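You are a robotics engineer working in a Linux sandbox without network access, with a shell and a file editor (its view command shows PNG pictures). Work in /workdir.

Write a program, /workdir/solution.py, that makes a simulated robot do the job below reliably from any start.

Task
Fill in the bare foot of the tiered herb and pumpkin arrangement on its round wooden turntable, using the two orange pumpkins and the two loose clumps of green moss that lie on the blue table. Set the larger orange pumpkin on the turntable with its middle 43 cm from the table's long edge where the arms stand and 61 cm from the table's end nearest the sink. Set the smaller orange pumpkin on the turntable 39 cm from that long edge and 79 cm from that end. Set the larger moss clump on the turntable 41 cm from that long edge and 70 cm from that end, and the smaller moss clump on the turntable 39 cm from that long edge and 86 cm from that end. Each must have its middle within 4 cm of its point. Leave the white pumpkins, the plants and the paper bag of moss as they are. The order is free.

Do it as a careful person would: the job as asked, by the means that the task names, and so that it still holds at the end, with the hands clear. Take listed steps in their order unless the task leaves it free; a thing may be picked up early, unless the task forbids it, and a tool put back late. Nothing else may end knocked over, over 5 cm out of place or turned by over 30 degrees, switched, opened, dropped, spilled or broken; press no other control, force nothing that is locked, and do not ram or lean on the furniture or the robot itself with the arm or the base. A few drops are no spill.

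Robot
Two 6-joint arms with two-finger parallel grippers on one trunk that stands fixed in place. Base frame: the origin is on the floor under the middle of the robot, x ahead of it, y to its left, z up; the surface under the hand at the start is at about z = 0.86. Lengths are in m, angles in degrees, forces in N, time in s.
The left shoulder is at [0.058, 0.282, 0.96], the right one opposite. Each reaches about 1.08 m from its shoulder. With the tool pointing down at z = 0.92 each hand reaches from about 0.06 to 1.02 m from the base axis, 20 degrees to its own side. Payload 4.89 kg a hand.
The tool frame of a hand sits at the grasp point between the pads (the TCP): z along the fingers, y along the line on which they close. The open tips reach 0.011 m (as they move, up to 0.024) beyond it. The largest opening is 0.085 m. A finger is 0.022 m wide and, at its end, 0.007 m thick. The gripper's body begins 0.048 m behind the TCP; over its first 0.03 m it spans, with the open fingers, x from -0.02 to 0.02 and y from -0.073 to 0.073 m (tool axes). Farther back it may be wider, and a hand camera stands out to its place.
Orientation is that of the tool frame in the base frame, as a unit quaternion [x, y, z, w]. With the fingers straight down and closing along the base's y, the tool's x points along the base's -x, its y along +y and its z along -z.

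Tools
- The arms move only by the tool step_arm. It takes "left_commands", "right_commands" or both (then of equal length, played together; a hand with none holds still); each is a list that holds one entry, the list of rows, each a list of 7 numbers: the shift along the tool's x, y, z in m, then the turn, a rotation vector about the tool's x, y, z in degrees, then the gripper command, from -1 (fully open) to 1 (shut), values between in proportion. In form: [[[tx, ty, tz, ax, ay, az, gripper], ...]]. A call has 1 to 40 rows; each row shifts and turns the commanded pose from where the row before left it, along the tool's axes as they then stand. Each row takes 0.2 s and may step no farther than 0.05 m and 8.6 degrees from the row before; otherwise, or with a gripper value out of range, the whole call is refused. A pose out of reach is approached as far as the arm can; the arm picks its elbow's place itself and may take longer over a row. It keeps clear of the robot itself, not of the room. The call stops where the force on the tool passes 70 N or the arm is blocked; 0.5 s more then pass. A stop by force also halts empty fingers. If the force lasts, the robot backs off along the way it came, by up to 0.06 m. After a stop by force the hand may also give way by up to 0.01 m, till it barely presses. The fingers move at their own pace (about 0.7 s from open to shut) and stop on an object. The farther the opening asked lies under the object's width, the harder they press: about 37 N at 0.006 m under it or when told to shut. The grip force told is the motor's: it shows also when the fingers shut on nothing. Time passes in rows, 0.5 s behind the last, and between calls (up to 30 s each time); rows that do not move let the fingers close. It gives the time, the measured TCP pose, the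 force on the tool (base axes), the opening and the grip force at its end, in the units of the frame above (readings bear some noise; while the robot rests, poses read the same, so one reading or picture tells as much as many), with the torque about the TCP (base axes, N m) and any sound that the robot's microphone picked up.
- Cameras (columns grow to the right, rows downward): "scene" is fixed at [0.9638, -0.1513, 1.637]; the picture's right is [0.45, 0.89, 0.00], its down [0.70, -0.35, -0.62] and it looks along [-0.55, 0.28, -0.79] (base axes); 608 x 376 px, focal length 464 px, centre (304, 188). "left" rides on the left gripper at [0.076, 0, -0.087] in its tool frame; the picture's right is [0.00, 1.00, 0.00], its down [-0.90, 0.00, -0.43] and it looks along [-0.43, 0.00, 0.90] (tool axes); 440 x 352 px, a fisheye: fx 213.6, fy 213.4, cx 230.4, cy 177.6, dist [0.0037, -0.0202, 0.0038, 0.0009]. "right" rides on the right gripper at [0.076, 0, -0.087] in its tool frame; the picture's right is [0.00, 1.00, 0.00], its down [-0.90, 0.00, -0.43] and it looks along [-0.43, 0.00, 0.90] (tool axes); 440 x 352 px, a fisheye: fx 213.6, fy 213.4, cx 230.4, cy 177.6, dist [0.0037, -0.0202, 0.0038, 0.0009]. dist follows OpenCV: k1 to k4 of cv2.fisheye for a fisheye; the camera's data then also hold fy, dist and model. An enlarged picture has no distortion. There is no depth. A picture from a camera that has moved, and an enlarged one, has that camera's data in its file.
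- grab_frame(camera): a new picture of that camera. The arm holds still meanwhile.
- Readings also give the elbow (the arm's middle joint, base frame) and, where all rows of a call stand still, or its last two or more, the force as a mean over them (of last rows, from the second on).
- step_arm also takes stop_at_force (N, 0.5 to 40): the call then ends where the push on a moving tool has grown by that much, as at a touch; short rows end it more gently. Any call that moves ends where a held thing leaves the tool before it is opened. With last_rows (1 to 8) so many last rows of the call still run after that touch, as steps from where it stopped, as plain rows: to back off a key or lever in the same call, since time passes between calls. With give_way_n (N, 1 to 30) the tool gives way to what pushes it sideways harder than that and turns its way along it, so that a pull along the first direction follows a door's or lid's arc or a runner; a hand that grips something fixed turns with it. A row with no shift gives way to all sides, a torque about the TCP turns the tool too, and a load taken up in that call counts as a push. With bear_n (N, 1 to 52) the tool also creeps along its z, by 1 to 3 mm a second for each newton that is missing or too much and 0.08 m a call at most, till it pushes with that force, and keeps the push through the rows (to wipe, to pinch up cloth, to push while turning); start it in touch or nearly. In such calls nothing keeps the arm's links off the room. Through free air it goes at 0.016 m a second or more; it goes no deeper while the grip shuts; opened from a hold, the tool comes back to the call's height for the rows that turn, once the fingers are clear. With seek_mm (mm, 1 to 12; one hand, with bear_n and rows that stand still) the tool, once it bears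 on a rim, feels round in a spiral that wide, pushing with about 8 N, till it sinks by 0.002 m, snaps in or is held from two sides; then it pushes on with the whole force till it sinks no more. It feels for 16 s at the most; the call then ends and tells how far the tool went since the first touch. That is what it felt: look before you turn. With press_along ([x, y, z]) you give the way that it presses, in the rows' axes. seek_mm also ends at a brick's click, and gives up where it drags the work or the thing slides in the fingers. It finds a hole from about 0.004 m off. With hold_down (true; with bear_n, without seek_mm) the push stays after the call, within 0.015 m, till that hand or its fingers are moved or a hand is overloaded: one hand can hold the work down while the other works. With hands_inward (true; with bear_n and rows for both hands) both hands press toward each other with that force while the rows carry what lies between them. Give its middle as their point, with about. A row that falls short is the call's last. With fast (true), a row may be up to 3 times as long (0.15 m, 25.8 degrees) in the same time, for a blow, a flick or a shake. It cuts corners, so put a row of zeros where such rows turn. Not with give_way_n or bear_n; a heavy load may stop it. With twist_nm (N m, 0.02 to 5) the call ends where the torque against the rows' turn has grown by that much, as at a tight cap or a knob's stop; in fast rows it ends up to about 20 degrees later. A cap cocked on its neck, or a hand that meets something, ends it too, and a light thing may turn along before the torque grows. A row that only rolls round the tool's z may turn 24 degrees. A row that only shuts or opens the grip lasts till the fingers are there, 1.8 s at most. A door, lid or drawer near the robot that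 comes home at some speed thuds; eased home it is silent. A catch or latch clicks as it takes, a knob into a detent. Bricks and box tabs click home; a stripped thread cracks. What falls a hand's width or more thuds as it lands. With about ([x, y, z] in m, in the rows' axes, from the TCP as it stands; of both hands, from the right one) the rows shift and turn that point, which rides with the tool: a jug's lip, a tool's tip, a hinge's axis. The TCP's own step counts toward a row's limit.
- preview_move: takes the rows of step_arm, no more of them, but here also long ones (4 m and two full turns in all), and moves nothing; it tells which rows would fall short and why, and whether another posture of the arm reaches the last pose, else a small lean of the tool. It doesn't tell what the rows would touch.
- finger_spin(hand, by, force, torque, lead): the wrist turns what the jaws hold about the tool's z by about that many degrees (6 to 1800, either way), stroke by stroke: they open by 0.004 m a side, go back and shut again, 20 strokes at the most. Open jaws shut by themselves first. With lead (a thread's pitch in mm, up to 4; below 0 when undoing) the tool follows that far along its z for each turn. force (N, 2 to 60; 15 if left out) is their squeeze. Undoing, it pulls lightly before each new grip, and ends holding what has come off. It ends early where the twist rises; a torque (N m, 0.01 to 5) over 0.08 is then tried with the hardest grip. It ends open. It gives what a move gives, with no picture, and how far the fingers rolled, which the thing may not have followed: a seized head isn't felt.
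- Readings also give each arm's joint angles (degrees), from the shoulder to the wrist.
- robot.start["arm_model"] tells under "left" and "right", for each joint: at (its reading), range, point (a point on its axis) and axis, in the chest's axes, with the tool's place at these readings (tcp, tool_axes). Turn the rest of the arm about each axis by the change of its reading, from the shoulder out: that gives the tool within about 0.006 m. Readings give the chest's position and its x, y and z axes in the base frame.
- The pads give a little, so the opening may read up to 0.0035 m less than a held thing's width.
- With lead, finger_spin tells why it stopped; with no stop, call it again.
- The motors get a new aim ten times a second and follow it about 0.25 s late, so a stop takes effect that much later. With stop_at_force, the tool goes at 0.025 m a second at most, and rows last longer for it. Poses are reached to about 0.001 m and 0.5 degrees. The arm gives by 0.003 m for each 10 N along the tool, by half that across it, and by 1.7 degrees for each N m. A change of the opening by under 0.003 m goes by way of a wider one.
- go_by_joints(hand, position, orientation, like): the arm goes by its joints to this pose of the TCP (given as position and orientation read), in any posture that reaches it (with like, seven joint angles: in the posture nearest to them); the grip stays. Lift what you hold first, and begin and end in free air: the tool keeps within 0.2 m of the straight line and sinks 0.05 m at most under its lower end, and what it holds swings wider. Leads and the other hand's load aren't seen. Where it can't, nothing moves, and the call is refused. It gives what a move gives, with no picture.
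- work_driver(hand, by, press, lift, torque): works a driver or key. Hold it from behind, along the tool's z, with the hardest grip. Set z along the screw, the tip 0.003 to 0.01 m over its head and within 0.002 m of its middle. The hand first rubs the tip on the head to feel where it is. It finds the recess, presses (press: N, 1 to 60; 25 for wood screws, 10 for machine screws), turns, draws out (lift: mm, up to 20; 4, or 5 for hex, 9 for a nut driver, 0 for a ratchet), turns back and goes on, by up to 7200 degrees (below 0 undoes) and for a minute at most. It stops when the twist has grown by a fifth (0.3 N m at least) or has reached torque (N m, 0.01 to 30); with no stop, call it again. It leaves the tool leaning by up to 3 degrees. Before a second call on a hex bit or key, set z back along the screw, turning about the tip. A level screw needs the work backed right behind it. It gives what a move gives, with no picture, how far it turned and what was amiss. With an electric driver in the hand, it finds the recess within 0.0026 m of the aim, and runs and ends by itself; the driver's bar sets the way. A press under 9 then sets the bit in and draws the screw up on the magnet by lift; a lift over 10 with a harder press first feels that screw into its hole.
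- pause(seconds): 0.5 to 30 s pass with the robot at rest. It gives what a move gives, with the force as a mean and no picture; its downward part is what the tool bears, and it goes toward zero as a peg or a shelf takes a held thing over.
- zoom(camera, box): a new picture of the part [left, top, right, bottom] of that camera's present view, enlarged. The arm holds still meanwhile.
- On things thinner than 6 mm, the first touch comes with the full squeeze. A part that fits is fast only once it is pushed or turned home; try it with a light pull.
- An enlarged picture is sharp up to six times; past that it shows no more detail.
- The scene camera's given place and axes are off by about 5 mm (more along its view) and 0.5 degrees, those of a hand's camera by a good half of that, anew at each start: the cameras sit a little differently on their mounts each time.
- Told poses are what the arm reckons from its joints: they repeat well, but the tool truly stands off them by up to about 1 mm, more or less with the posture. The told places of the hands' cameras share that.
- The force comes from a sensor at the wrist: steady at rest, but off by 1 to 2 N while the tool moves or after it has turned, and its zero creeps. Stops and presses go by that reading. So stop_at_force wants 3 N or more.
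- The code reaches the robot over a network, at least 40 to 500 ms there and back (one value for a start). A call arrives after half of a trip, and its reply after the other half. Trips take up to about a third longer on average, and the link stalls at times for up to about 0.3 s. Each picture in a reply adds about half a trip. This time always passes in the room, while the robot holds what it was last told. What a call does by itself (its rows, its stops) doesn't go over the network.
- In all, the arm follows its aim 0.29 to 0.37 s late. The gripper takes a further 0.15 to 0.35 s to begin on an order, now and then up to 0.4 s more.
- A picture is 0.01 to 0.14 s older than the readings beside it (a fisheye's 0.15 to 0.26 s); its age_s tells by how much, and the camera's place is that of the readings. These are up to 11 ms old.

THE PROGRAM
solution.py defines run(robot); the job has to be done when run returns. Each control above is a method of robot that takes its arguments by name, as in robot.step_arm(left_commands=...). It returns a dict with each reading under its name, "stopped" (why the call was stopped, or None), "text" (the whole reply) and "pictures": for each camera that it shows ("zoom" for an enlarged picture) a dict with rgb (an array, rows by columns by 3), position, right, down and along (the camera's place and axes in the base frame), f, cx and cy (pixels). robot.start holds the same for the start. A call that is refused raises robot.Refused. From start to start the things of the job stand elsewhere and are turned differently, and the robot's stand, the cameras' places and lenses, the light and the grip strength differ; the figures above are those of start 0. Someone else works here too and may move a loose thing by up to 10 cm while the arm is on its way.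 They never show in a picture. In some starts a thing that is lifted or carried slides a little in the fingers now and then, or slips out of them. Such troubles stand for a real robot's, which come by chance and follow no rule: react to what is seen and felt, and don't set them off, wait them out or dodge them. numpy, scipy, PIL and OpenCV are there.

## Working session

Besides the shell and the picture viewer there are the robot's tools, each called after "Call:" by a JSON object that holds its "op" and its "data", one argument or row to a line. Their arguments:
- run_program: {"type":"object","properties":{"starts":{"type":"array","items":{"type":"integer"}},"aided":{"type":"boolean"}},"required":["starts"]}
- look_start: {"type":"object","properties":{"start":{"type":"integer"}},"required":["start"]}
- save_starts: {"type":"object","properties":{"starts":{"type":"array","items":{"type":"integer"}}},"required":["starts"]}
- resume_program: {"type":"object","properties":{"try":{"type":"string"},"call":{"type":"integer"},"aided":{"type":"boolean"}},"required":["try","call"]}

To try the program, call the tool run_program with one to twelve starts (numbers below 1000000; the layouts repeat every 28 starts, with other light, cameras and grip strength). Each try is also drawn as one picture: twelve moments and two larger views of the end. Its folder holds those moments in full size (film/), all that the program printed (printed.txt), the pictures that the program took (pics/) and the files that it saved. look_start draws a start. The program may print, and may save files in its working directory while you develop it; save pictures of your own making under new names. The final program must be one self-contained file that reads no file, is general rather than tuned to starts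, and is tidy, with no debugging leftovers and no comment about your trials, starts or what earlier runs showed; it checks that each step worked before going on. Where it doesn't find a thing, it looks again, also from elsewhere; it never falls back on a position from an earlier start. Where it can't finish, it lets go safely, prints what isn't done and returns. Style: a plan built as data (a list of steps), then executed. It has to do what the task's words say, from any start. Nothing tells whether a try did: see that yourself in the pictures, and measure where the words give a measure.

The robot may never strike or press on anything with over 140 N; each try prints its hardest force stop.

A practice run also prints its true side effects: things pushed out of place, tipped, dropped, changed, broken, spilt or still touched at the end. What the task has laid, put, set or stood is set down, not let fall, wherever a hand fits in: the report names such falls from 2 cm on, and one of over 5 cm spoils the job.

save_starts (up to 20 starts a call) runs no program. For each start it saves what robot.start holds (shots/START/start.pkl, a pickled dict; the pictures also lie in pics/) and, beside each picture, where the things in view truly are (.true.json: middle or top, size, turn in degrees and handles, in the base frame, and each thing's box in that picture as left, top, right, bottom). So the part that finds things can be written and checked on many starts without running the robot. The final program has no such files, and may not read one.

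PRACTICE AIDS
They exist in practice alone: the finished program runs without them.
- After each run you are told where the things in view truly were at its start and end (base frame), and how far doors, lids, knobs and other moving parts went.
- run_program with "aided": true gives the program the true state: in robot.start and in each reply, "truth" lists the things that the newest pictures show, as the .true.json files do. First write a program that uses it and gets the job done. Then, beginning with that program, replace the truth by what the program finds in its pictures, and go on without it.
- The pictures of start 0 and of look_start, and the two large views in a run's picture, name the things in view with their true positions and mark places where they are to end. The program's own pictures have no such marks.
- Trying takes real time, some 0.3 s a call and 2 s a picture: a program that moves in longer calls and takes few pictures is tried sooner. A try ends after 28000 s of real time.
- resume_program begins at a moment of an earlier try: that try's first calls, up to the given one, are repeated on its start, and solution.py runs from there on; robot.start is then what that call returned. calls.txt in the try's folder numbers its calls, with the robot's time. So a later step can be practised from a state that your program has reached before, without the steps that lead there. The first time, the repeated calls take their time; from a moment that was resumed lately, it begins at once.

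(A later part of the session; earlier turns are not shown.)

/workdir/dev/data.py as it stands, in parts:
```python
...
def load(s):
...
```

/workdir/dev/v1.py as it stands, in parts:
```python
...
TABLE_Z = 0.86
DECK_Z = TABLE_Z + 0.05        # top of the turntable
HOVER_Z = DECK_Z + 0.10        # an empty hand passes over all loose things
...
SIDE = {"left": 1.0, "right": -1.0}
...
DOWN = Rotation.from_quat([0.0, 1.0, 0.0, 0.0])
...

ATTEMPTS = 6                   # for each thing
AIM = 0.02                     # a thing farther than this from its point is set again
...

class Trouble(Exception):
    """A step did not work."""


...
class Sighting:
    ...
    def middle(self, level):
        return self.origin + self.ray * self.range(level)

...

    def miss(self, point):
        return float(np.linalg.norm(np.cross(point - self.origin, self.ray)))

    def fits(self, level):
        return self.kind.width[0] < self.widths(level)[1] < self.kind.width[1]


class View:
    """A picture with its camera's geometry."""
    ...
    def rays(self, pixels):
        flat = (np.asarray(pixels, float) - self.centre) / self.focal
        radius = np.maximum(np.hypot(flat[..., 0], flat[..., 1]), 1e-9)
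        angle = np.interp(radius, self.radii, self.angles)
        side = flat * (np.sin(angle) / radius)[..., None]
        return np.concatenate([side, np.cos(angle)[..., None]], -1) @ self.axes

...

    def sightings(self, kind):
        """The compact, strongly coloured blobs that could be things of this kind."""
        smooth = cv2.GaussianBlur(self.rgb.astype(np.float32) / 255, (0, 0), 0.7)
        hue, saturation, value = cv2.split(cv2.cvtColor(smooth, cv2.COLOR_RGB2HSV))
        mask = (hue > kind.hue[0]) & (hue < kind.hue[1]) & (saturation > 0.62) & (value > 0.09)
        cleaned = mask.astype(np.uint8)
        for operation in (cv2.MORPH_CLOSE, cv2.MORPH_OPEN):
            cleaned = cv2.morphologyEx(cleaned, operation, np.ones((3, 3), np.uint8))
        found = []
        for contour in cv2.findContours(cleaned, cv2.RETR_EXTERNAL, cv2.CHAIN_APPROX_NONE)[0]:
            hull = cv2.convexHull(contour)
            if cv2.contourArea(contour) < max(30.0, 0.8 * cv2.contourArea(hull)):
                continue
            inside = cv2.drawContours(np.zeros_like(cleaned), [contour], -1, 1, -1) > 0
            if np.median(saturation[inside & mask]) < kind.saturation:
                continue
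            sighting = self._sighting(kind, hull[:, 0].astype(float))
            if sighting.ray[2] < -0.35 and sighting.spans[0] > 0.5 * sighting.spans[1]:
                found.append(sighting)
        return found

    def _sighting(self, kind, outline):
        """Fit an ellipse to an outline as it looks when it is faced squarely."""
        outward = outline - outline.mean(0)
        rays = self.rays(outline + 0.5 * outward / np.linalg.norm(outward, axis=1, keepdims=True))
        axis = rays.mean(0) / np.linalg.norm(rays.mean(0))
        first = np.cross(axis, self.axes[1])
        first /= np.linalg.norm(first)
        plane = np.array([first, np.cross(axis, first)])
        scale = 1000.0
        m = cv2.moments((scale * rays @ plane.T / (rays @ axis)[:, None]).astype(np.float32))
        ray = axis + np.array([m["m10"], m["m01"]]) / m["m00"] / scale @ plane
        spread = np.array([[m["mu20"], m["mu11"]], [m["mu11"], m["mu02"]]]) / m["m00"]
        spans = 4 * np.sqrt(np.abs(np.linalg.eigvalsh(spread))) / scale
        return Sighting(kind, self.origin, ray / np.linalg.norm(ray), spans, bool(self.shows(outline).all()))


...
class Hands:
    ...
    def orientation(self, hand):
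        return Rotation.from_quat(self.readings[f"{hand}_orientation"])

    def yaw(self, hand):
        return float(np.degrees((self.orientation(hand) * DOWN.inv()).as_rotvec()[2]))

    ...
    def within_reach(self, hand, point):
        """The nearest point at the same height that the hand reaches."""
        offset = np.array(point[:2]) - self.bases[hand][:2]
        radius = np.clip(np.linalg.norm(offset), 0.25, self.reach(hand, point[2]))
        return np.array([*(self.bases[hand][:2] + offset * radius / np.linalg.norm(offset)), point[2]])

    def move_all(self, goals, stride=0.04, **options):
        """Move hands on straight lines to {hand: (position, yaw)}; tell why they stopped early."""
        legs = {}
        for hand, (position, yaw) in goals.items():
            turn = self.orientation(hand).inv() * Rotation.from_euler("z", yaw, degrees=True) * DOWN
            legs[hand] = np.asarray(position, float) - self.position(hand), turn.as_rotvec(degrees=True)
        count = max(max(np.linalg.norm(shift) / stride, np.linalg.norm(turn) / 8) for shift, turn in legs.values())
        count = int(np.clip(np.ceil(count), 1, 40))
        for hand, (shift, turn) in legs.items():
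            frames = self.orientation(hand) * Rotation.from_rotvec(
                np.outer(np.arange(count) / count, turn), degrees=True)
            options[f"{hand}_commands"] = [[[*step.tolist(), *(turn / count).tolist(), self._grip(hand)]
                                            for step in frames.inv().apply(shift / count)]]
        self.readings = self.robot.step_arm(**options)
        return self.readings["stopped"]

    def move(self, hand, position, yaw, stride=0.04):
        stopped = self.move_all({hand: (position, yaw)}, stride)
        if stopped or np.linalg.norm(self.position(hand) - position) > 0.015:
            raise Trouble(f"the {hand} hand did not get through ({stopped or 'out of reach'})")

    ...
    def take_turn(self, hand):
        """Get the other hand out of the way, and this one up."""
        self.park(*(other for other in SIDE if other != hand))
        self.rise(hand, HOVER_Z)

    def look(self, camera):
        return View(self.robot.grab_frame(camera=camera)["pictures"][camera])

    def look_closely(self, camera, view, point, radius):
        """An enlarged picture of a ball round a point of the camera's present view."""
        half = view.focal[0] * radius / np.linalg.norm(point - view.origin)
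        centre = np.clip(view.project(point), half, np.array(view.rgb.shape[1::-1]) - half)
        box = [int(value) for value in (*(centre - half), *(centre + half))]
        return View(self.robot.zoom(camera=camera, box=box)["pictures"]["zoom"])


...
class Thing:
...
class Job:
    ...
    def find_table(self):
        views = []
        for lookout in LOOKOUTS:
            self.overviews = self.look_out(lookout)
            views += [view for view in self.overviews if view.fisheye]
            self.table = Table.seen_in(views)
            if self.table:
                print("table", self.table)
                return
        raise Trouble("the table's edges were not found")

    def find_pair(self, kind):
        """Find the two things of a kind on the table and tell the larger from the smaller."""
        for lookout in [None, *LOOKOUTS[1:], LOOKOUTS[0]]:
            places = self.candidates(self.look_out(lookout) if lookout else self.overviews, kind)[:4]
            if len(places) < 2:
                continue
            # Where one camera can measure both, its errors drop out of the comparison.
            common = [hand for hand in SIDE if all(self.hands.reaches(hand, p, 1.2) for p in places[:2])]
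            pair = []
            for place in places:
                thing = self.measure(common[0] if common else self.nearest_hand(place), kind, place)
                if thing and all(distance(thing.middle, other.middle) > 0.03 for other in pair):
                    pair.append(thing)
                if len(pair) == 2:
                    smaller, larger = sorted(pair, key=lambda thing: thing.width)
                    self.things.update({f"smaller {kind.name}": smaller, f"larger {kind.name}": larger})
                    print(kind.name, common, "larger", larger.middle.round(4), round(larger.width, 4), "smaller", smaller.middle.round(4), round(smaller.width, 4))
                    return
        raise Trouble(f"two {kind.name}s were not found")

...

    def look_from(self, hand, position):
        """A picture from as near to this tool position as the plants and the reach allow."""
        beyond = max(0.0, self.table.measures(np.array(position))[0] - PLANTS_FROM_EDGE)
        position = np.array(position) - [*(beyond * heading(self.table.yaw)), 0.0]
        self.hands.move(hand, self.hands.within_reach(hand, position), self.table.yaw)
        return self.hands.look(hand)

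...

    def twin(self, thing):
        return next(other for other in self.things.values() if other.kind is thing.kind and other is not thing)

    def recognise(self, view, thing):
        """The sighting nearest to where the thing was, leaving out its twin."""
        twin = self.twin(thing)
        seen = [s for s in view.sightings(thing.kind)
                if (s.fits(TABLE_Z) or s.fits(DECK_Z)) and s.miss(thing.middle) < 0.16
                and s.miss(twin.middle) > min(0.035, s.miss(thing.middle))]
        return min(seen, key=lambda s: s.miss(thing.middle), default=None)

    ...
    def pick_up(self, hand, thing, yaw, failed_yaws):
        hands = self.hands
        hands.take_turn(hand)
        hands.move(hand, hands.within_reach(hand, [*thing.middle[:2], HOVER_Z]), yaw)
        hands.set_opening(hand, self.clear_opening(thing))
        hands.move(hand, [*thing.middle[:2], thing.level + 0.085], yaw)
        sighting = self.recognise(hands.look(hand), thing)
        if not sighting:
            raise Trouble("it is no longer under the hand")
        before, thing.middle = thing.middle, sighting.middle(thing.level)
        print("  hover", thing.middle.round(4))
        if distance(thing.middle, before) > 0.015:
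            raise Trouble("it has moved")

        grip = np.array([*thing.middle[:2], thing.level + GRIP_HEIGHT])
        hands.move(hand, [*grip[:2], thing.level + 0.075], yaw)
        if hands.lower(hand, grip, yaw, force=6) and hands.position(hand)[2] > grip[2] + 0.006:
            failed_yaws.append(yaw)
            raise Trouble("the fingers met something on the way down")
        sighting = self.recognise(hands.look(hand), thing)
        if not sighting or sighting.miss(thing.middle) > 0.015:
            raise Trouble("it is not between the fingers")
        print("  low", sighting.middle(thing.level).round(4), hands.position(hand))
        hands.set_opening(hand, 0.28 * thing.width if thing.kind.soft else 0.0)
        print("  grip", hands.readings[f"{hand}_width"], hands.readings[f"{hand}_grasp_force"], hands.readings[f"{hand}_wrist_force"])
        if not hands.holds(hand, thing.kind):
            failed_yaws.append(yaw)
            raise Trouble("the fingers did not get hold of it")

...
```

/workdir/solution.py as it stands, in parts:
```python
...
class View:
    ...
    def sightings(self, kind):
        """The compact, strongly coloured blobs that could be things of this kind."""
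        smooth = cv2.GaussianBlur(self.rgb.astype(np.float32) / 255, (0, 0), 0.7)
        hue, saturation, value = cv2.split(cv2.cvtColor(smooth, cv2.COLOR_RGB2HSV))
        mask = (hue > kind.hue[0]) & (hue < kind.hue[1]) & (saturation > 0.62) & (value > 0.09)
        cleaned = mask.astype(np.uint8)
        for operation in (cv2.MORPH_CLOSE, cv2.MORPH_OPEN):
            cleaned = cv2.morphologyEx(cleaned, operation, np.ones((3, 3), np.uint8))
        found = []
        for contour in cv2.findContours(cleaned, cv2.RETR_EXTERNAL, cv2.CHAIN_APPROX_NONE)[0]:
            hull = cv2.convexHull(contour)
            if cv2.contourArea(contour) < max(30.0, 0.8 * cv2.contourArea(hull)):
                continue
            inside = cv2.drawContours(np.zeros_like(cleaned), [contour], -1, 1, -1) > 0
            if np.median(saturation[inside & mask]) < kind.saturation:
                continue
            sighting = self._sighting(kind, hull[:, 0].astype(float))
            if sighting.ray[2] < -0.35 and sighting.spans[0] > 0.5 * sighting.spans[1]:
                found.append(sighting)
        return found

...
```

```bash
cd /workdir; for d in runs/010_*; do echo == $d; cat $d/printed.txt | head -70; done | cut -c1-150 | head -150
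```

```text
== runs/010_start0
table Table(corner=array([ 0.26668962, -0.61250613]), yaw=np.float64(-0.11898778762867045))
orange pumpkin ['left', 'right'] larger [ 0.4547 -0.0436  0.886 ] 0.0721 smaller [0.4031 0.2063 0.886 ] 0.0709
moss clump [] larger [ 0.5687 -0.2084  0.873 ] 0.0546 smaller [0.4816 0.3993 0.873 ] 0.039
  locate right [ 0.5677 -0.2087  0.873 ] {0.86: 0.0012, 0.91: 0.0164} [0.0463 0.0556]
  larger moss clump right yaw 0 t 30.1
  hover [ 0.5685 -0.2098  0.873 ]
  low [ 0.5692 -0.2098  0.873 ] [ 0.5688 -0.2095  0.8872]
  grip 0.016 8.1 [0.1, 0.4, 0.5]
  carry [ 0.5684 -0.2098  0.9669] 0.0168 7.2 42.7
  carry [0.5666 0.0868 0.9656] 0.0168 7.3 45.8
  carry [0.6786 0.0869 0.9682] 0.0168 7.0 47.5
  touch [0.6783 0.0873 0.9349] 0.0165 7.8 [0.1, -0.3, 2.0]
  placed [0.6791 0.0858 0.923 ] [ 0.0009 -0.0009] [0.0466 0.0571]
  locate left [0.4806 0.4009 0.873 ] {0.86: 0.0031, 0.91: 0.0176} [0.0329 0.0374]
  smaller moss clump left yaw 0 t 61.4
  hover [0.4761 0.4021 0.873 ]
  low [0.4734 0.4018 0.873 ] [0.476  0.4018 0.887 ]
  grip 0.0115 3.5 [0.5, 0.6, 0.1]
  carry [0.4757 0.4016 0.9666] 0.0115 3.8 72.6
  carry [0.5481 0.2466 0.9679] 0.0115 3.5 74.8
  carry [0.6591 0.247  0.9664] 0.0115 3.5 76.5
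  touch [0.658  0.2465 0.9345] 0.012 3.6 [0.5, 0.5, 2.2]
  placed [0.6591 0.2476 0.923 ] [0.0006 0.0009] [0.0316 0.038 ]
  locate right [ 0.4504 -0.0425  0.886 ] {0.86: 0.0009, 0.91: 0.0153} [0.0709 0.0742]
  larger orange pumpkin right yaw 0 t 89.9
  hover [ 0.452  -0.0435  0.886 ]
  low [ 0.4529 -0.0428  0.886 ] [ 0.4521 -0.0436  0.887 ]
  grip 0.0725 36.8 [0.1, -0.6, -0.6]
  carry [ 0.4517 -0.0438  0.9669] 0.0725 36.7 101.0
  carry [ 0.589  -0.0032  0.9663] 0.0725 36.8 102.9
  carry [ 0.6973 -0.0043  0.9673] 0.0725 37.0 104.6
  touch [ 0.6974 -0.0034  0.9377] 0.0725 36.7 [0.4, 0.0, 1.1]
  placed [ 0.6972 -0.0041  0.936 ] [-0.0007 -0.0007] [0.073  0.0774]
  locate left [0.4024 0.2042 0.886 ] {0.86: 0.0051, 0.91: 0.0199} [0.0672 0.0704]
  smaller orange pumpkin left yaw 0 t 118.1
  hover [0.44   0.2282 0.886 ]
smaller orange pumpkin: it has moved
  locate left [0.4475 0.2302 0.886 ] {0.86: 0.0041, 0.91: 0.0193} [0.0671 0.0707]
  smaller orange pumpkin left yaw 0 t 126.3
  hover [0.4433 0.23   0.886 ]
  low [0.4384 0.2303 0.886 ] [0.443  0.2297 0.8866]
  grip 0.0735 36.9 [-0.9, 0.5, 2.1]
  carry [0.4426 0.2298 0.9664] 0.0735 36.5 136.8
  carry [0.5486 0.1762 0.9673] 0.0735 36.8 138.5
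  carry [0.6579 0.1778 0.9674] 0.0735 36.6 140.2
  touch [0.658  0.1777 0.9371] 0.0735 37.0 [0.1, -0.2, 0.2]
  placed [0.6593 0.1795 0.936 ] [0.001  0.0029] [0.0658 0.071 ]
Done: the larger moss clump is 0.1 cm from its point.
Done: the smaller moss clump is 0.5 cm from its point.
Done: the larger orange pumpkin is 0.4 cm from its point.
Done: the smaller orange pumpkin is 0.2 cm from its point.
== runs/010_start1
table Table(corner=array([ 0.2669405 , -0.61626395]), yaw=np.float64(0.07182388308727211))
orange pumpkin ['left', 'right'] larger [ 0.3855 -0.1969  0.886 ] 0.0737 smaller [0.3004 0.2301 0.886 ] 0.0733
moss clump [] larger [ 0.569  -0.2134  0.873 ] 0.0548 smaller [0.4815 0.4    0.873 ] 0.0398
  locate right [ 0.569  -0.2119  0.873 ] {0.86: 0.0013, 0.91: 0.0162} [0.0461 0.0552]
  larger moss clump right yaw 0 t 32.5
  hover [ 0.5693 -0.2118  0.873 ]
  low [ 0.5695 -0.2117  0.873 ] [ 0.5696 -0.212   0.8872]
  grip 0.0168 7.0 [-1.1, 0.0, 0.3]
  carry [ 0.5696 -0.212   0.9667] 0.0168 6.9 44.8
  carry [0.5653 0.0844 0.9654] 0.0168 6.9 47.9
  carry [0.6761 0.0837 0.9682] 0.0168 7.0 49.6
  touch [0.6767 0.0837 0.9354] 0.0172 7.5 [-0.3, 0.1, 2.4]
  placed [0.6776 0.0801 0.923 ] [ 0.0015 -0.0042] [0.0471 0.0573]
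  locate left [0.4802 0.4006 0.873 ] {0.86: 0.0031, 0.91: 0.0177} [0.0335 0.0391]
  smaller moss clump left yaw 0 t 63.5
  hover [0.4783 0.4029 0.873 ]
smaller moss clump: it is not between the fingers
  locate left [0.4797 0.4007 0.873 ] {0.86: 0.004, 0.91: 0.0185} [0.0338 0.0389]
  smaller moss clump left yaw 0 t 78.0
  hover [0.4785 0.4032 0.873 ]
  low [0.4757 0.4022 0.873 ] [0.4783 0.4037 0.8864]
  grip 0.0104 4.7 [0.1, 0.0, 0.0]
  carry [0.4782 0.4035 0.968 ] 0.0104 4.7 89.0
  carry [0.547  0.2437 0.9669] 0.0104 4.6 91.1
  carry [0.6559 0.2456 0.9671] 0.0104 4.3 92.8
  touch [0.6559 0.2447 0.9352] 0.0104 5.4 [0.3, 0.4, 1.5]
  placed [0.6574 0.2469 0.923 ] [0.0015 0.0027] [0.0327 0.0399]
  locate right [ 0.3842 -0.199   0.886 ] {0.86: 0.0009, 0.91: 0.0152} [0.0723 0.0755]
  larger orange pumpkin right yaw 0 t 105.5
  hover [ 0.3858 -0.1989  0.886 ]
  low [ 0.3852 -0.1983  0.886 ] [ 0.3869 -0.1989  0.8876]
  grip 0.0713 36.0 [-1.1, -0.8, 3.4]
  carry [ 0.3865 -0.1988  0.9673] 0.0713 35.5 116.4
  carry [ 0.5865 -0.0057  0.9667] 0.0713 35.1 119.5
  carry [ 0.697  -0.0053  0.9676] 0.0713 35.0 121.2
  touch [ 0.6959 -0.0057  0.9383] 0.0713 35.8 [0.2, 1.3, 1.6]
  placed [ 0.6952 -0.0085  0.936 ] [-0.0009 -0.0027] [0.073 0.076]
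  locate left [0.3006 0.2273 0.886 ] {0.86: 0.004, 0.91: 0.019} [0.0693 0.0764]
  smaller orange pumpkin left yaw 0 t 134.7
  hover [0.2992 0.2307 0.886 ]
  low [0.2973 0.2288 0.886 ] [0.2998 0.2305 0.8865]
  grip 0.0715 36.2 [0.0, 0.1, 0.3]
  carry [0.2988 0.2305 0.9667] 0.0715 35.7 146.2
  carry [0.5466 0.1732 0.9665] 0.0715 35.6 149.1
  carry [0.656  0.1744 0.9662] 0.0715 35.3 150.8
  touch [0.6563 0.1735 0.9432] 0.0715 35.9 [0.2, 0.0, 1.2]
  placed [0.6578 0.1761 0.936 ] [0.0019 0.0018] [0.0706 0.0731]
Done: the larger moss clump is 0.3 cm from its point.
Done: the smaller moss clump is 0.2 cm from its point.
Done: the larger orange pumpkin is 0.1 cm from its point.
Done: the smaller orange pumpkin is 0.2 cm from its point.
== runs/010_start2
table Table(corner=array([ 0.31362011, -0.55587207]), yaw=np.float64(-0.038703770485920844))
orange pumpkin ['left'] larger [0.5843 0.0015 0.886 ] 0.0743 smaller [0.5286 0.2426 0.886 ] 0.0731
moss clump [] larger [ 0.62   -0.1568  0.873 ] 0.0536 smaller [0.5271 0.4512 0.873 ] 0.0401
  locate right [ 0.6197 -0.156   0.873 ] {0.86: 0.0018, 0.91: 0.0165} [0.0448 0.0534]
  larger moss clump right yaw 0 t 38.8
  hover [ 0.6187 -0.1566  0.873 ]
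  low [ 0.6174 -0.1562  0.873 ] [ 0.6192 -0.1564  0.8865]
  grip 0.0166 6.9 [0.0, -0.2, 0.5]
  carry [ 0.6191 -0.1565  0.9663] 0.0166 7.0 53.5
  carry [0.6135 0.1441 0.968 ] 0.0166 7.0 57.0
  carry [0.7245 0.1442 0.9673] 0.0166 7.0 58.9
  touch [0.7248 0.1438 0.9345] 0.0166 7.2 [0.1, -0.5, 1.2]
  placed [0.7239 0.1461 0.923 ] [-0.0002  0.0023] [0.0445 0.0551]
  locate left [0.527  0.4519 0.873 ] {0.86: 0.0006, 0.91: 0.0156} [0.0338 0.0391]
  smaller moss clump left yaw 0 t 75.3
  hover [0.5269 0.4516 0.873 ]
  low [0.523  0.4502 0.873 ] [0.5275 0.452  0.8877]
  grip 0.0126 3.6 [-0.1, -0.1, -0.1]
  carry [0.5272 0.4518 0.9662] 0.0126 3.3 88.9
  carry [0.5955 0.3038 0.9667] 0.0126 3.3 91.2
  carry [0.704  0.3037 0.967 ] 0.0126 3.2 93.1
  touch [0.7041 0.3038 0.9345] 0.0126 3.4 [-0.1, 0.2, 1.8]
  placed [0.7033 0.3053 0.923 ] [-0.0009  0.0014] [0.0331 0.0398]
  locate left [0.5849 0.0018 0.886 ] {0.86: 0.0015, 0.91: 0.0142} [0.0713 0.0749]
  larger orange pumpkin left yaw 0 t 103.8
  hover [0.5631 0.0539 0.886 ]
larger orange pumpkin: it has moved
  locate left [0.5624 0.053  0.886 ] {0.86: 0.0016, 0.91: 0.0149} [0.071  0.0742]
  larger orange pumpkin left yaw 0 t 115.4
  hover [0.5631 0.0524 0.886 ]
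  low [0.5633 0.0523 0.886 ] [0.5632 0.0516 0.8871]
  grip 0.0707 29.3 [-0.1, 0.0, 2.5]
  carry [0.5629 0.0516 0.9671] 0.0707 28.7 129.0
  carry [0.6337 0.0544 0.9663] 0.0707 29.2 130.6
  carry [0.744  0.0547 0.9664] 0.0707 28.9 132.4
  touch [0.7444 0.0534 0.941 ] 0.0707 29.1 [0.5, -0.7, 0.7]
  placed [0.7458 0.0532 0.936 ] [ 0.0018 -0.0006] [0.073  0.0767]
  locate left [0.5287 0.242  0.886 ] {0.86: 0.0014, 0.91: 0.0168} [0.0696 0.0729]
  smaller orange pumpkin left yaw 0 t 143.1
  hover [0.5271 0.2423 0.886 ]
  low [0.5255 0.2422 0.886 ] [0.5274 0.2428 0.8871]
  grip 0.071 30.0 [-0.3, 0.2, 2.3]
  carry [0.5273 0.2428 0.9657] 0.071 30.2 156.2
  carry [0.5941 0.2343 0.9672] 0.071 30.1 157.7
  carry [0.7044 0.2329 0.967 ] 0.071 29.8 159.6
```

```bash
cd /workdir; ls runs/010_start1/pics | head -80 | tr '\n' ' '; echo; sed -n 1,200p runs/010_start1/calls.txt | cut -c1-110 | sed -n 40,75p
```

```text
000_left.json 000_left.png 000_right.json 000_right.png 000_scene.json 000_scene.png 002_left.json 002_left.png 003_right.json 003_right.png 004_scene.json 004_scene.png 008_left.json 008_left.png 009_zoom.json 009_zoom.png 011_left.json 011_left.png 012_zoom.json 012_zoom.png 016_right.json 016_right.png 017_zoom.json 017_zoom.png 021_left.json 021_left.png 022_zoom.json 022_zoom.png 026_right.json 026_right.png 028_right.json 028_right.png 033_right.json 033_right.png 036_right.json 036_right.png 047_right.json 047_right.png 051_left.json 051_left.png 053_left.json 053_left.png 058_left.json 058_left.png 061_left.json 061_left.png 067_left.json 067_left.png 070_left.json 070_left.png 074_left.json 074_left.png 078_left.json 078_left.png 088_left.json 088_left.png 092_right.json 092_right.png 094_right.json 094_right.png 098_right.json 098_right.png 102_right.json 102_right.png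 112_right.json 112_right.png 116_left.json 116_left.png 118_left.json 118_left.png 123_left.json 123_left.png 126_left.json 126_left.png 136_left.json 136_left.png 138_left.json 138_left.png 
40 59.9 s step_arm
41 62.1 s step_arm
42 62.2 s grab_frame
43 63.5 s step_arm
44 63.6 s grab_frame
45 64.9 s step_arm
46 66.2 s step_arm
47 67.3 s step_arm
48 67.4 s grab_frame
49 68.3 s step_arm
50 71.0 s step_arm
51 71.1 s grab_frame
52 72.6 s step_arm
53 73.9 s step_arm
54 75.0 s step_arm
55 76.6 s step_arm
56 76.6 s grab_frame
57 78.0 s step_arm
58 78.0 s grab_frame
59 79.3 s step_arm
60 80.7 s step_arm
61 81.8 s step_arm
62 81.8 s grab_frame
63 82.8 s step_arm
64 85.5 s step_arm
65 85.5 s grab_frame
66 87.5 s step_arm
67 89.0 s step_arm
68 91.1 s step_arm
69 92.8 s step_arm
70 95.2 s step_arm
71 96.9 s step_arm
72 98.2 s step_arm
73 98.3 s grab_frame
74 101.6 s step_arm
75 104.2 s step_arm
```

```bash
cd /workdir; python3 - <<'E'
from PIL import Image
import numpy as np, cv2
ims=[np.array(Image.open(f'runs/010_start1/pics/{n}.png').convert('RGB')) for n in ['036_right','061_left','078_left','102_right','126_left','058_left']]
Image.fromarray(np.vstack([np.hstack(ims[:3]),np.hstack(ims[3:])])).save('v.png')
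E
```

```text
(no output)
```

View /workdir/v.png

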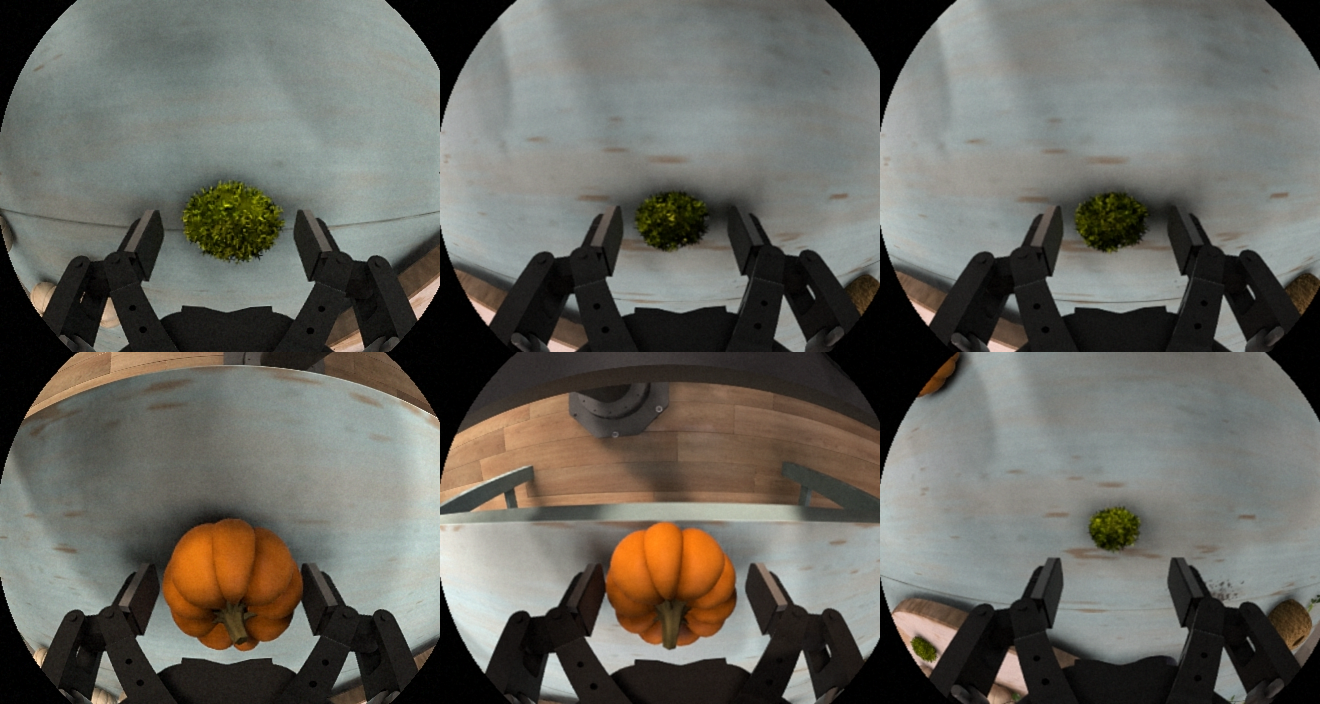

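```bash
cd /workdir; cp dev/v1.py dev/v2.py; python3 - <<'E'
import re
p='dev/v2.py'; s=open(p).read()
def rep(a,b,n=1):
    global s
    assert s.count(a)==n,(a,s.count(a))
    s=s.replace(a,b)

rep('''ATTEMPTS = 6 ''','''SIDE_VIEWS = [(0.05, 0.30), (-0.05, 0.38), (0.12, 0.28)]   # ahead of a thing, and beside it
SIDE_VIEW_ROLL = 35.0

ATTEMPTS = 6 ''')

rep('''    def miss(self, point):''','''    def height(self, level):
        """The height of a squat, round thing that is seen from the side."""
        short, long = self.widths(level)
        return float(np.sqrt(abs(short ** 2 - (long * self.ray[2]) ** 2) / (1 - self.ray[2] ** 2)))

    def miss(self, point):''')

rep('''    def sightings(self, kind):
        """The compact, strongly coloured blobs that could be things of this kind."""
        smooth = cv2.GaussianBlur(self.rgb.astype(np.float32) / 255, (0, 0), 0.7)
        hue, saturation, value = cv2.split(cv2.cvtColor(smooth, cv2.COLOR_RGB2HSV))
        mask = (hue > kind.hue[0]) & (hue < kind.hue[1]) & (saturation > 0.62) & (value > 0.09)
''','''    def coloured(self, kind, darkest):
        """Which pixels have this kind's colour, and every pixel's saturation."""
        smooth = cv2.GaussianBlur(self.rgb.astype(np.float32) / 255, (0, 0), 0.7)
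        hue, saturation, value = cv2.split(cv2.cvtColor(smooth, cv2.COLOR_RGB2HSV))
        return (hue > kind.hue[0]) & (hue < kind.hue[1]) & (saturation > 0.62) & (value > darkest), saturation

    def share_filled(self, thing):
        """How much of the place where a thing should be has its colour, even in deep shadow."""
        pixels = np.stack(np.meshgrid(np.arange(self.rgb.shape[1]), np.arange(self.rgb.shape[0])), -1)
        misses = np.linalg.norm(np.cross(thing.middle - self.origin, self.rays(pixels)), axis=-1)
        place = misses < 0.35 * thing.width
        return float(self.coloured(thing.kind, 0.02)[0][place].mean()) if place.any() else 0.0

    def sightings(self, kind):
        """The compact, strongly coloured blobs that could be things of this kind."""
        mask, saturation = self.coloured(kind, 0.06)
''')

rep('''        """Move hands on straight lines to {hand: (position, yaw)}; tell why they stopped early."""
        legs = {}
        for hand, (position, yaw) in goals.items():
            turn = self.orientation(hand).inv() * Rotation.from_euler("z", yaw, degrees=True) * DOWN
''','''        """Move hands on straight lines to {hand: (position, yaw)}; tell why they stopped early."""
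        legs = {}
        for hand, (position, yaw) in goals.items():
            turn = self.orientation(hand).inv() * Rotation.from_euler("xz", [roll, yaw], degrees=True) * DOWN
''')
rep('def move_all(self, goals, stride=0.04, **options):','def move_all(self, goals, stride=0.04, roll=0.0, **options):')
rep('''    def move(self, hand, position, yaw, stride=0.04):
        stopped = self.move_all({hand: (position, yaw)}, stride)''','''    def move(self, hand, position, yaw, stride=0.04, roll=0.0):
        stopped = self.move_all({hand: (position, yaw)}, stride, roll)''')
rep('''        return float(np.degrees((self.orientation(hand) * DOWN.inv()).as_rotvec()[2]))''',
'''        return float((self.orientation(hand) * DOWN.inv()).as_euler("xyz", degrees=True)[2])''')

rep('''                    smaller, larger = sorted(pair, key=lambda thing: thing.width)
''','''                    sizes = self.sizes(pair)
                    smaller, larger = (pair[index] for index in np.argsort(sizes))
''')
rep('''print(kind.name, common, "larger", larger.middle.round(4), round(larger.width, 4), "smaller", smaller.middle.round(4), round(smaller.width, 4))''',
'''print("  ", kind.name, "L", larger.middle.round(3)[:2], "S", smaller.middle.round(3)[:2], round(max(sizes) / min(sizes), 2))''')
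rep('''    def twin(self, thing):''','''    def sizes(self, pair):
        """Numbers to rank two things by. Two that are about as wide are compared from the side."""
        widths = np.array([thing.width for thing in pair])
        if widths.max() > 1.12 * widths.min():
            return widths
        for hand in sorted(SIDE, key=lambda hand: -self.hands.position(hand)[0]):
            heights = [self.height(hand, thing) for thing in pair]
            if all(heights):
                print("  heights", hand, np.round(heights, 4), widths.round(4))
                return widths ** 2 * heights
        return widths

    def height(self, hand, thing):
        """Measure how tall a thing on the table is, with the hand tilted beside it; None if it is hidden."""
        hands = self.hands
        hands.take_turn(hand)
        for ahead, aside in SIDE_VIEWS:
            position = [max(thing.middle[0] + ahead, 0.36), thing.middle[1] + SIDE[hand] * aside, HOVER_Z]
            view = self.look_from(hand, position, roll=-SIDE[hand] * SIDE_VIEW_ROLL)
            sighting = view.nearest(thing.kind, thing.middle, 0.11)
            if sighting:
                place = sighting.middle(TABLE_Z)
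                sighting = hands.look_closely(hand, view, place, 0.07).nearest(thing.kind, place, 0.02)
            if (sighting and sighting.whole and sighting.ray[2] > -0.6
                    and abs(sighting.widths(TABLE_Z)[1] / thing.width - 1) < 0.12):
                return sighting.height(TABLE_Z)
        return None

    def twin(self, thing):''')
rep('''    def _sighting(self, kind, outline):''','''    def nearest(self, kind, point, limit):
        """The sighting on the table or the turntable that lies nearest to a point, if any is near it."""
        seen = [s for s in self.sightings(kind) if s.miss(point) < limit and (s.fits(TABLE_Z) or s.fits(DECK_Z))]
        return min(seen, key=lambda s: s.miss(point), default=None)

    def _sighting(self, kind, outline):''')
rep('''    def look_from(self, hand, position):''','''    def look_from(self, hand, position, roll=0.0):''')
rep('''self.hands.within_reach(hand, position), self.table.yaw)
        return self.hands.look(hand)''','''self.hands.within_reach(hand, position), self.table.yaw, roll=roll)
        return self.hands.look(hand)''')
rep('''        sighting = self.recognise(hands.look(hand), thing)
        if not sighting or sighting.miss(thing.middle) > 0.015:
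            raise Trouble("it is not between the fingers")
        print("  low", sighting.middle(thing.level).round(4), hands.position(hand))
''','''        share = hands.look(hand).share_filled(thing)
        print("  low", round(share, 2))
        if share < 0.55:
            raise Trouble("it is not between the fingers")
''')
rep('print("table", self.table)','print("  table", self.table.corner.round(3), round(self.table.yaw, 1))')
rep("if sighting.ray[2] < -0.35 and","if sighting.ray[2] < -0.3 and")
# debug output goes to a file
s=re.sub(r'print\("( +)',lambda m:'dbg("'+m.group(1),s)
rep('''class Trouble(Exception):''','''def dbg(*a):
    print(*a, file=open("dbg.txt", "a"))


class Trouble(Exception):''')
open(p,'w').write(s)
E
cat > /tmp/t.py <<'E'
import sys,json,glob; sys.path.insert(0,'/workdir/dev')
import numpy as np
from PIL import Image
import v2 as S
def view(p):
    d=json.load(open(p[:-4]+'.json')); d['rgb']=np.array(Image.open(p).convert('RGB')); return S.View(d)
for n,kind,w in [('036_right',S.MOSS,.054),('061_left',S.MOSS,.039),('078_left',S.MOSS,.039),('102_right',S.PUMPKIN,.073),('126_left',S.PUMPKIN,.073)]:
    v=view(f'/workdir/runs/010_start1/pics/{n}.png')
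    tcp=v.origin+[0.076,0,-0.087]
    mid=np.array([tcp[0],tcp[1],0.86+kind.middle])
    print(n,[round(v.share_filled(S.Thing(kind,mid+[dx,dy,0],w)),2) for dx,dy in ((0,0),(.01,0),(-.01,0),(.02,0),(-.02,0),(.03,0),(-.03,0),(.04,0),(-.04,0),(0,.01),(0,.02))],len(v.sightings(kind)))
E
python3 /tmp/t.py
```

```text
036_right [1.0, 0.94, 0.84, 0.73, 0.54, 0.51, 0.26, 0.29, 0.06, 0.98, 0.67] 1
061_left [0.98, 0.79, 0.79, 0.46, 0.39, 0.17, 0.07, 0.02, 0.0, 0.84, 0.42] 2
078_left [0.99, 0.84, 0.77, 0.51, 0.38, 0.21, 0.07, 0.03, 0.0, 0.83, 0.4] 1
102_right [0.95, 0.93, 0.97, 0.9, 0.84, 0.79, 0.61, 0.65, 0.38, 0.95, 0.83] 1
126_left [0.92, 0.89, 0.95, 0.78, 0.8, 0.64, 0.58, 0.49, 0.36, 0.92, 0.74] 1
```

```bash
cd /workdir; cat > /tmp/t.py <<'E'
import sys,json,glob; sys.path.insert(0,'/workdir/dev')
import numpy as np, cv2
from PIL import Image
import v2 as S
def view(p):
    d=json.load(open(p[:-4]+'.json')); d['rgb']=np.array(Image.open(p).convert('RGB')); return S.View(d)
orig=S.View.coloured
for p in sorted(glob.glob('/workdir/runs/010*/pics/*_left.png')+glob.glob('/workdir/runs/010*/pics/*_right.png')):
    v=view(p)
    if v.origin[2]>0.985: continue
    tcp=v.origin+[0.076,0,-0.087]
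    out=[]
    for th in (0.01,0.02,0.04,0.06,0.09):
        S.View.coloured=lambda self,k,d: orig(self,k,th)
        r=None
        for kind in (S.MOSS,S.PUMPKIN):
            s=v.nearest(kind,np.array([tcp[0],tcp[1],0.86+kind.middle]),0.015)
            if s: r=(kind.name[0],round(s.miss(np.array([tcp[0],tcp[1],0.86+kind.middle])),4))
        out.append(r)
    print(p[14:],out)
E
python3 /tmp/t.py
```

```text
010_start0/pics/036_right.png [('m', 0.0015), ('m', 0.0015), ('m', 0.0015), ('m', 0.0015), ('m', 0.0015)]
010_start0/pics/061_left.png [('m', 0.002), ('m', 0.002), ('m', 0.002), ('m', 0.002), ('m', 0.002)]
010_start0/pics/086_right.png [('o', 0.0014), ('o', 0.0014), ('o', 0.0014), ('o', 0.0014), ('o', 0.0014)]
010_start0/pics/120_left.png [('o', 0.0036), ('o', 0.0036), ('o', 0.0036), ('o', 0.0036), ('o', 0.0036)]
010_start1/pics/036_right.png [('m', 0.0012), ('m', 0.0012), ('m', 0.0012), ('m', 0.0012), ('m', 0.0012)]
010_start1/pics/061_left.png [('m', 0.0008), ('m', 0.0008), ('m', 0.0007), ('m', 0.0013), None]
010_start1/pics/078_left.png [('m', 0.0001), ('m', 0.0001), ('m', 0.0001), ('m', 0.0005), ('m', 0.0025)]
010_start1/pics/102_right.png [('o', 0.0009), ('o', 0.0009), ('o', 0.0009), ('o', 0.0009), ('o', 0.0009)]
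010_start1/pics/126_left.png [('o', 0.003), ('o', 0.003), ('o', 0.003), ('o', 0.003), ('o', 0.003)]
010_start2/pics/038_right.png [('m', 0.0017), ('m', 0.0017), ('m', 0.0017), ('m', 0.0017), ('m', 0.0017)]
010_start2/pics/064_left.png [('m', 0.0004), ('m', 0.0004), ('m', 0.0004), ('m', 0.0007), ('m', 0.004)]
010_start2/pics/099_left.png [('o', 0.0007), ('o', 0.0007), ('o', 0.0007), ('o', 0.0007), ('o', 0.0007)]
010_start2/pics/121_left.png [('o', 0.0007), ('o', 0.0007), ('o', 0.0007), ('o', 0.0007), ('o', 0.0007)]
```

```bash
cd /workdir; python3 - <<'E'
import re
p='dev/v2.py'; s=open(p).read()
def rep(a,b,n=1):
    global s
    assert s.count(a)==n,(a,s.count(a))
    s=s.replace(a,b)
i=s.index('    def coloured('); j=s.index('        cleaned = mask.astype')
s=s[:i]+'''    def sightings(self, kind, darkest=0.08):
        """The compact, strongly coloured blobs that could be things of this kind."""
        smooth = cv2.GaussianBlur(self.rgb.astype(np.float32) / 255, (0, 0), 0.7)
        hue, saturation, value = cv2.split(cv2.cvtColor(smooth, cv2.COLOR_RGB2HSV))
        mask = (hue > kind.hue[0]) & (hue < kind.hue[1]) & (saturation > 0.62) & (value > darkest)
'''+s[j:]
rep('''    def nearest(self, kind, point, limit):
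        """The sighting on the table or the turntable that lies nearest to a point, if any is near it."""
        seen = [s for s in self.sightings(kind) if s.miss(point) < limit and (s.fits(TABLE_Z) or s.fits(DECK_Z))]
''','''    def nearest(self, kind, point, limit, darkest=0.08):
        """The sighting on the table or the turntable that lies nearest to a point, if any is near it."""
        seen = [s for s in self.sightings(kind, darkest)
                if s.miss(point) < limit and (s.fits(TABLE_Z) or s.fits(DECK_Z))]
''')
rep('''        share = hands.look(hand).share_filled(thing)
        dbg("  low", round(share, 2))
        if share < 0.55:
''','''        if not hands.look(hand).nearest(thing.kind, thing.middle, 0.015, darkest=0.02):   # in the hand's shadow
''')
open(p,'w').write(s)
E
cp dev/v2.py solution.py; python3 -c "import solution"; grep -n "print(" solution.py
```

```text
70:    print(*a, file=open("dbg.txt", "a"))
633:                print(f"{name}: {trouble}")
743:                print(f"Done: the {name} is {100 * distance(thing.middle, thing.goal):.1f} cm from its point.")
745:                print(f"Not done: the {name} is not at its point on the turntable.")
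754:            print(f"Step '{step['do']}' failed: {trouble}")
```

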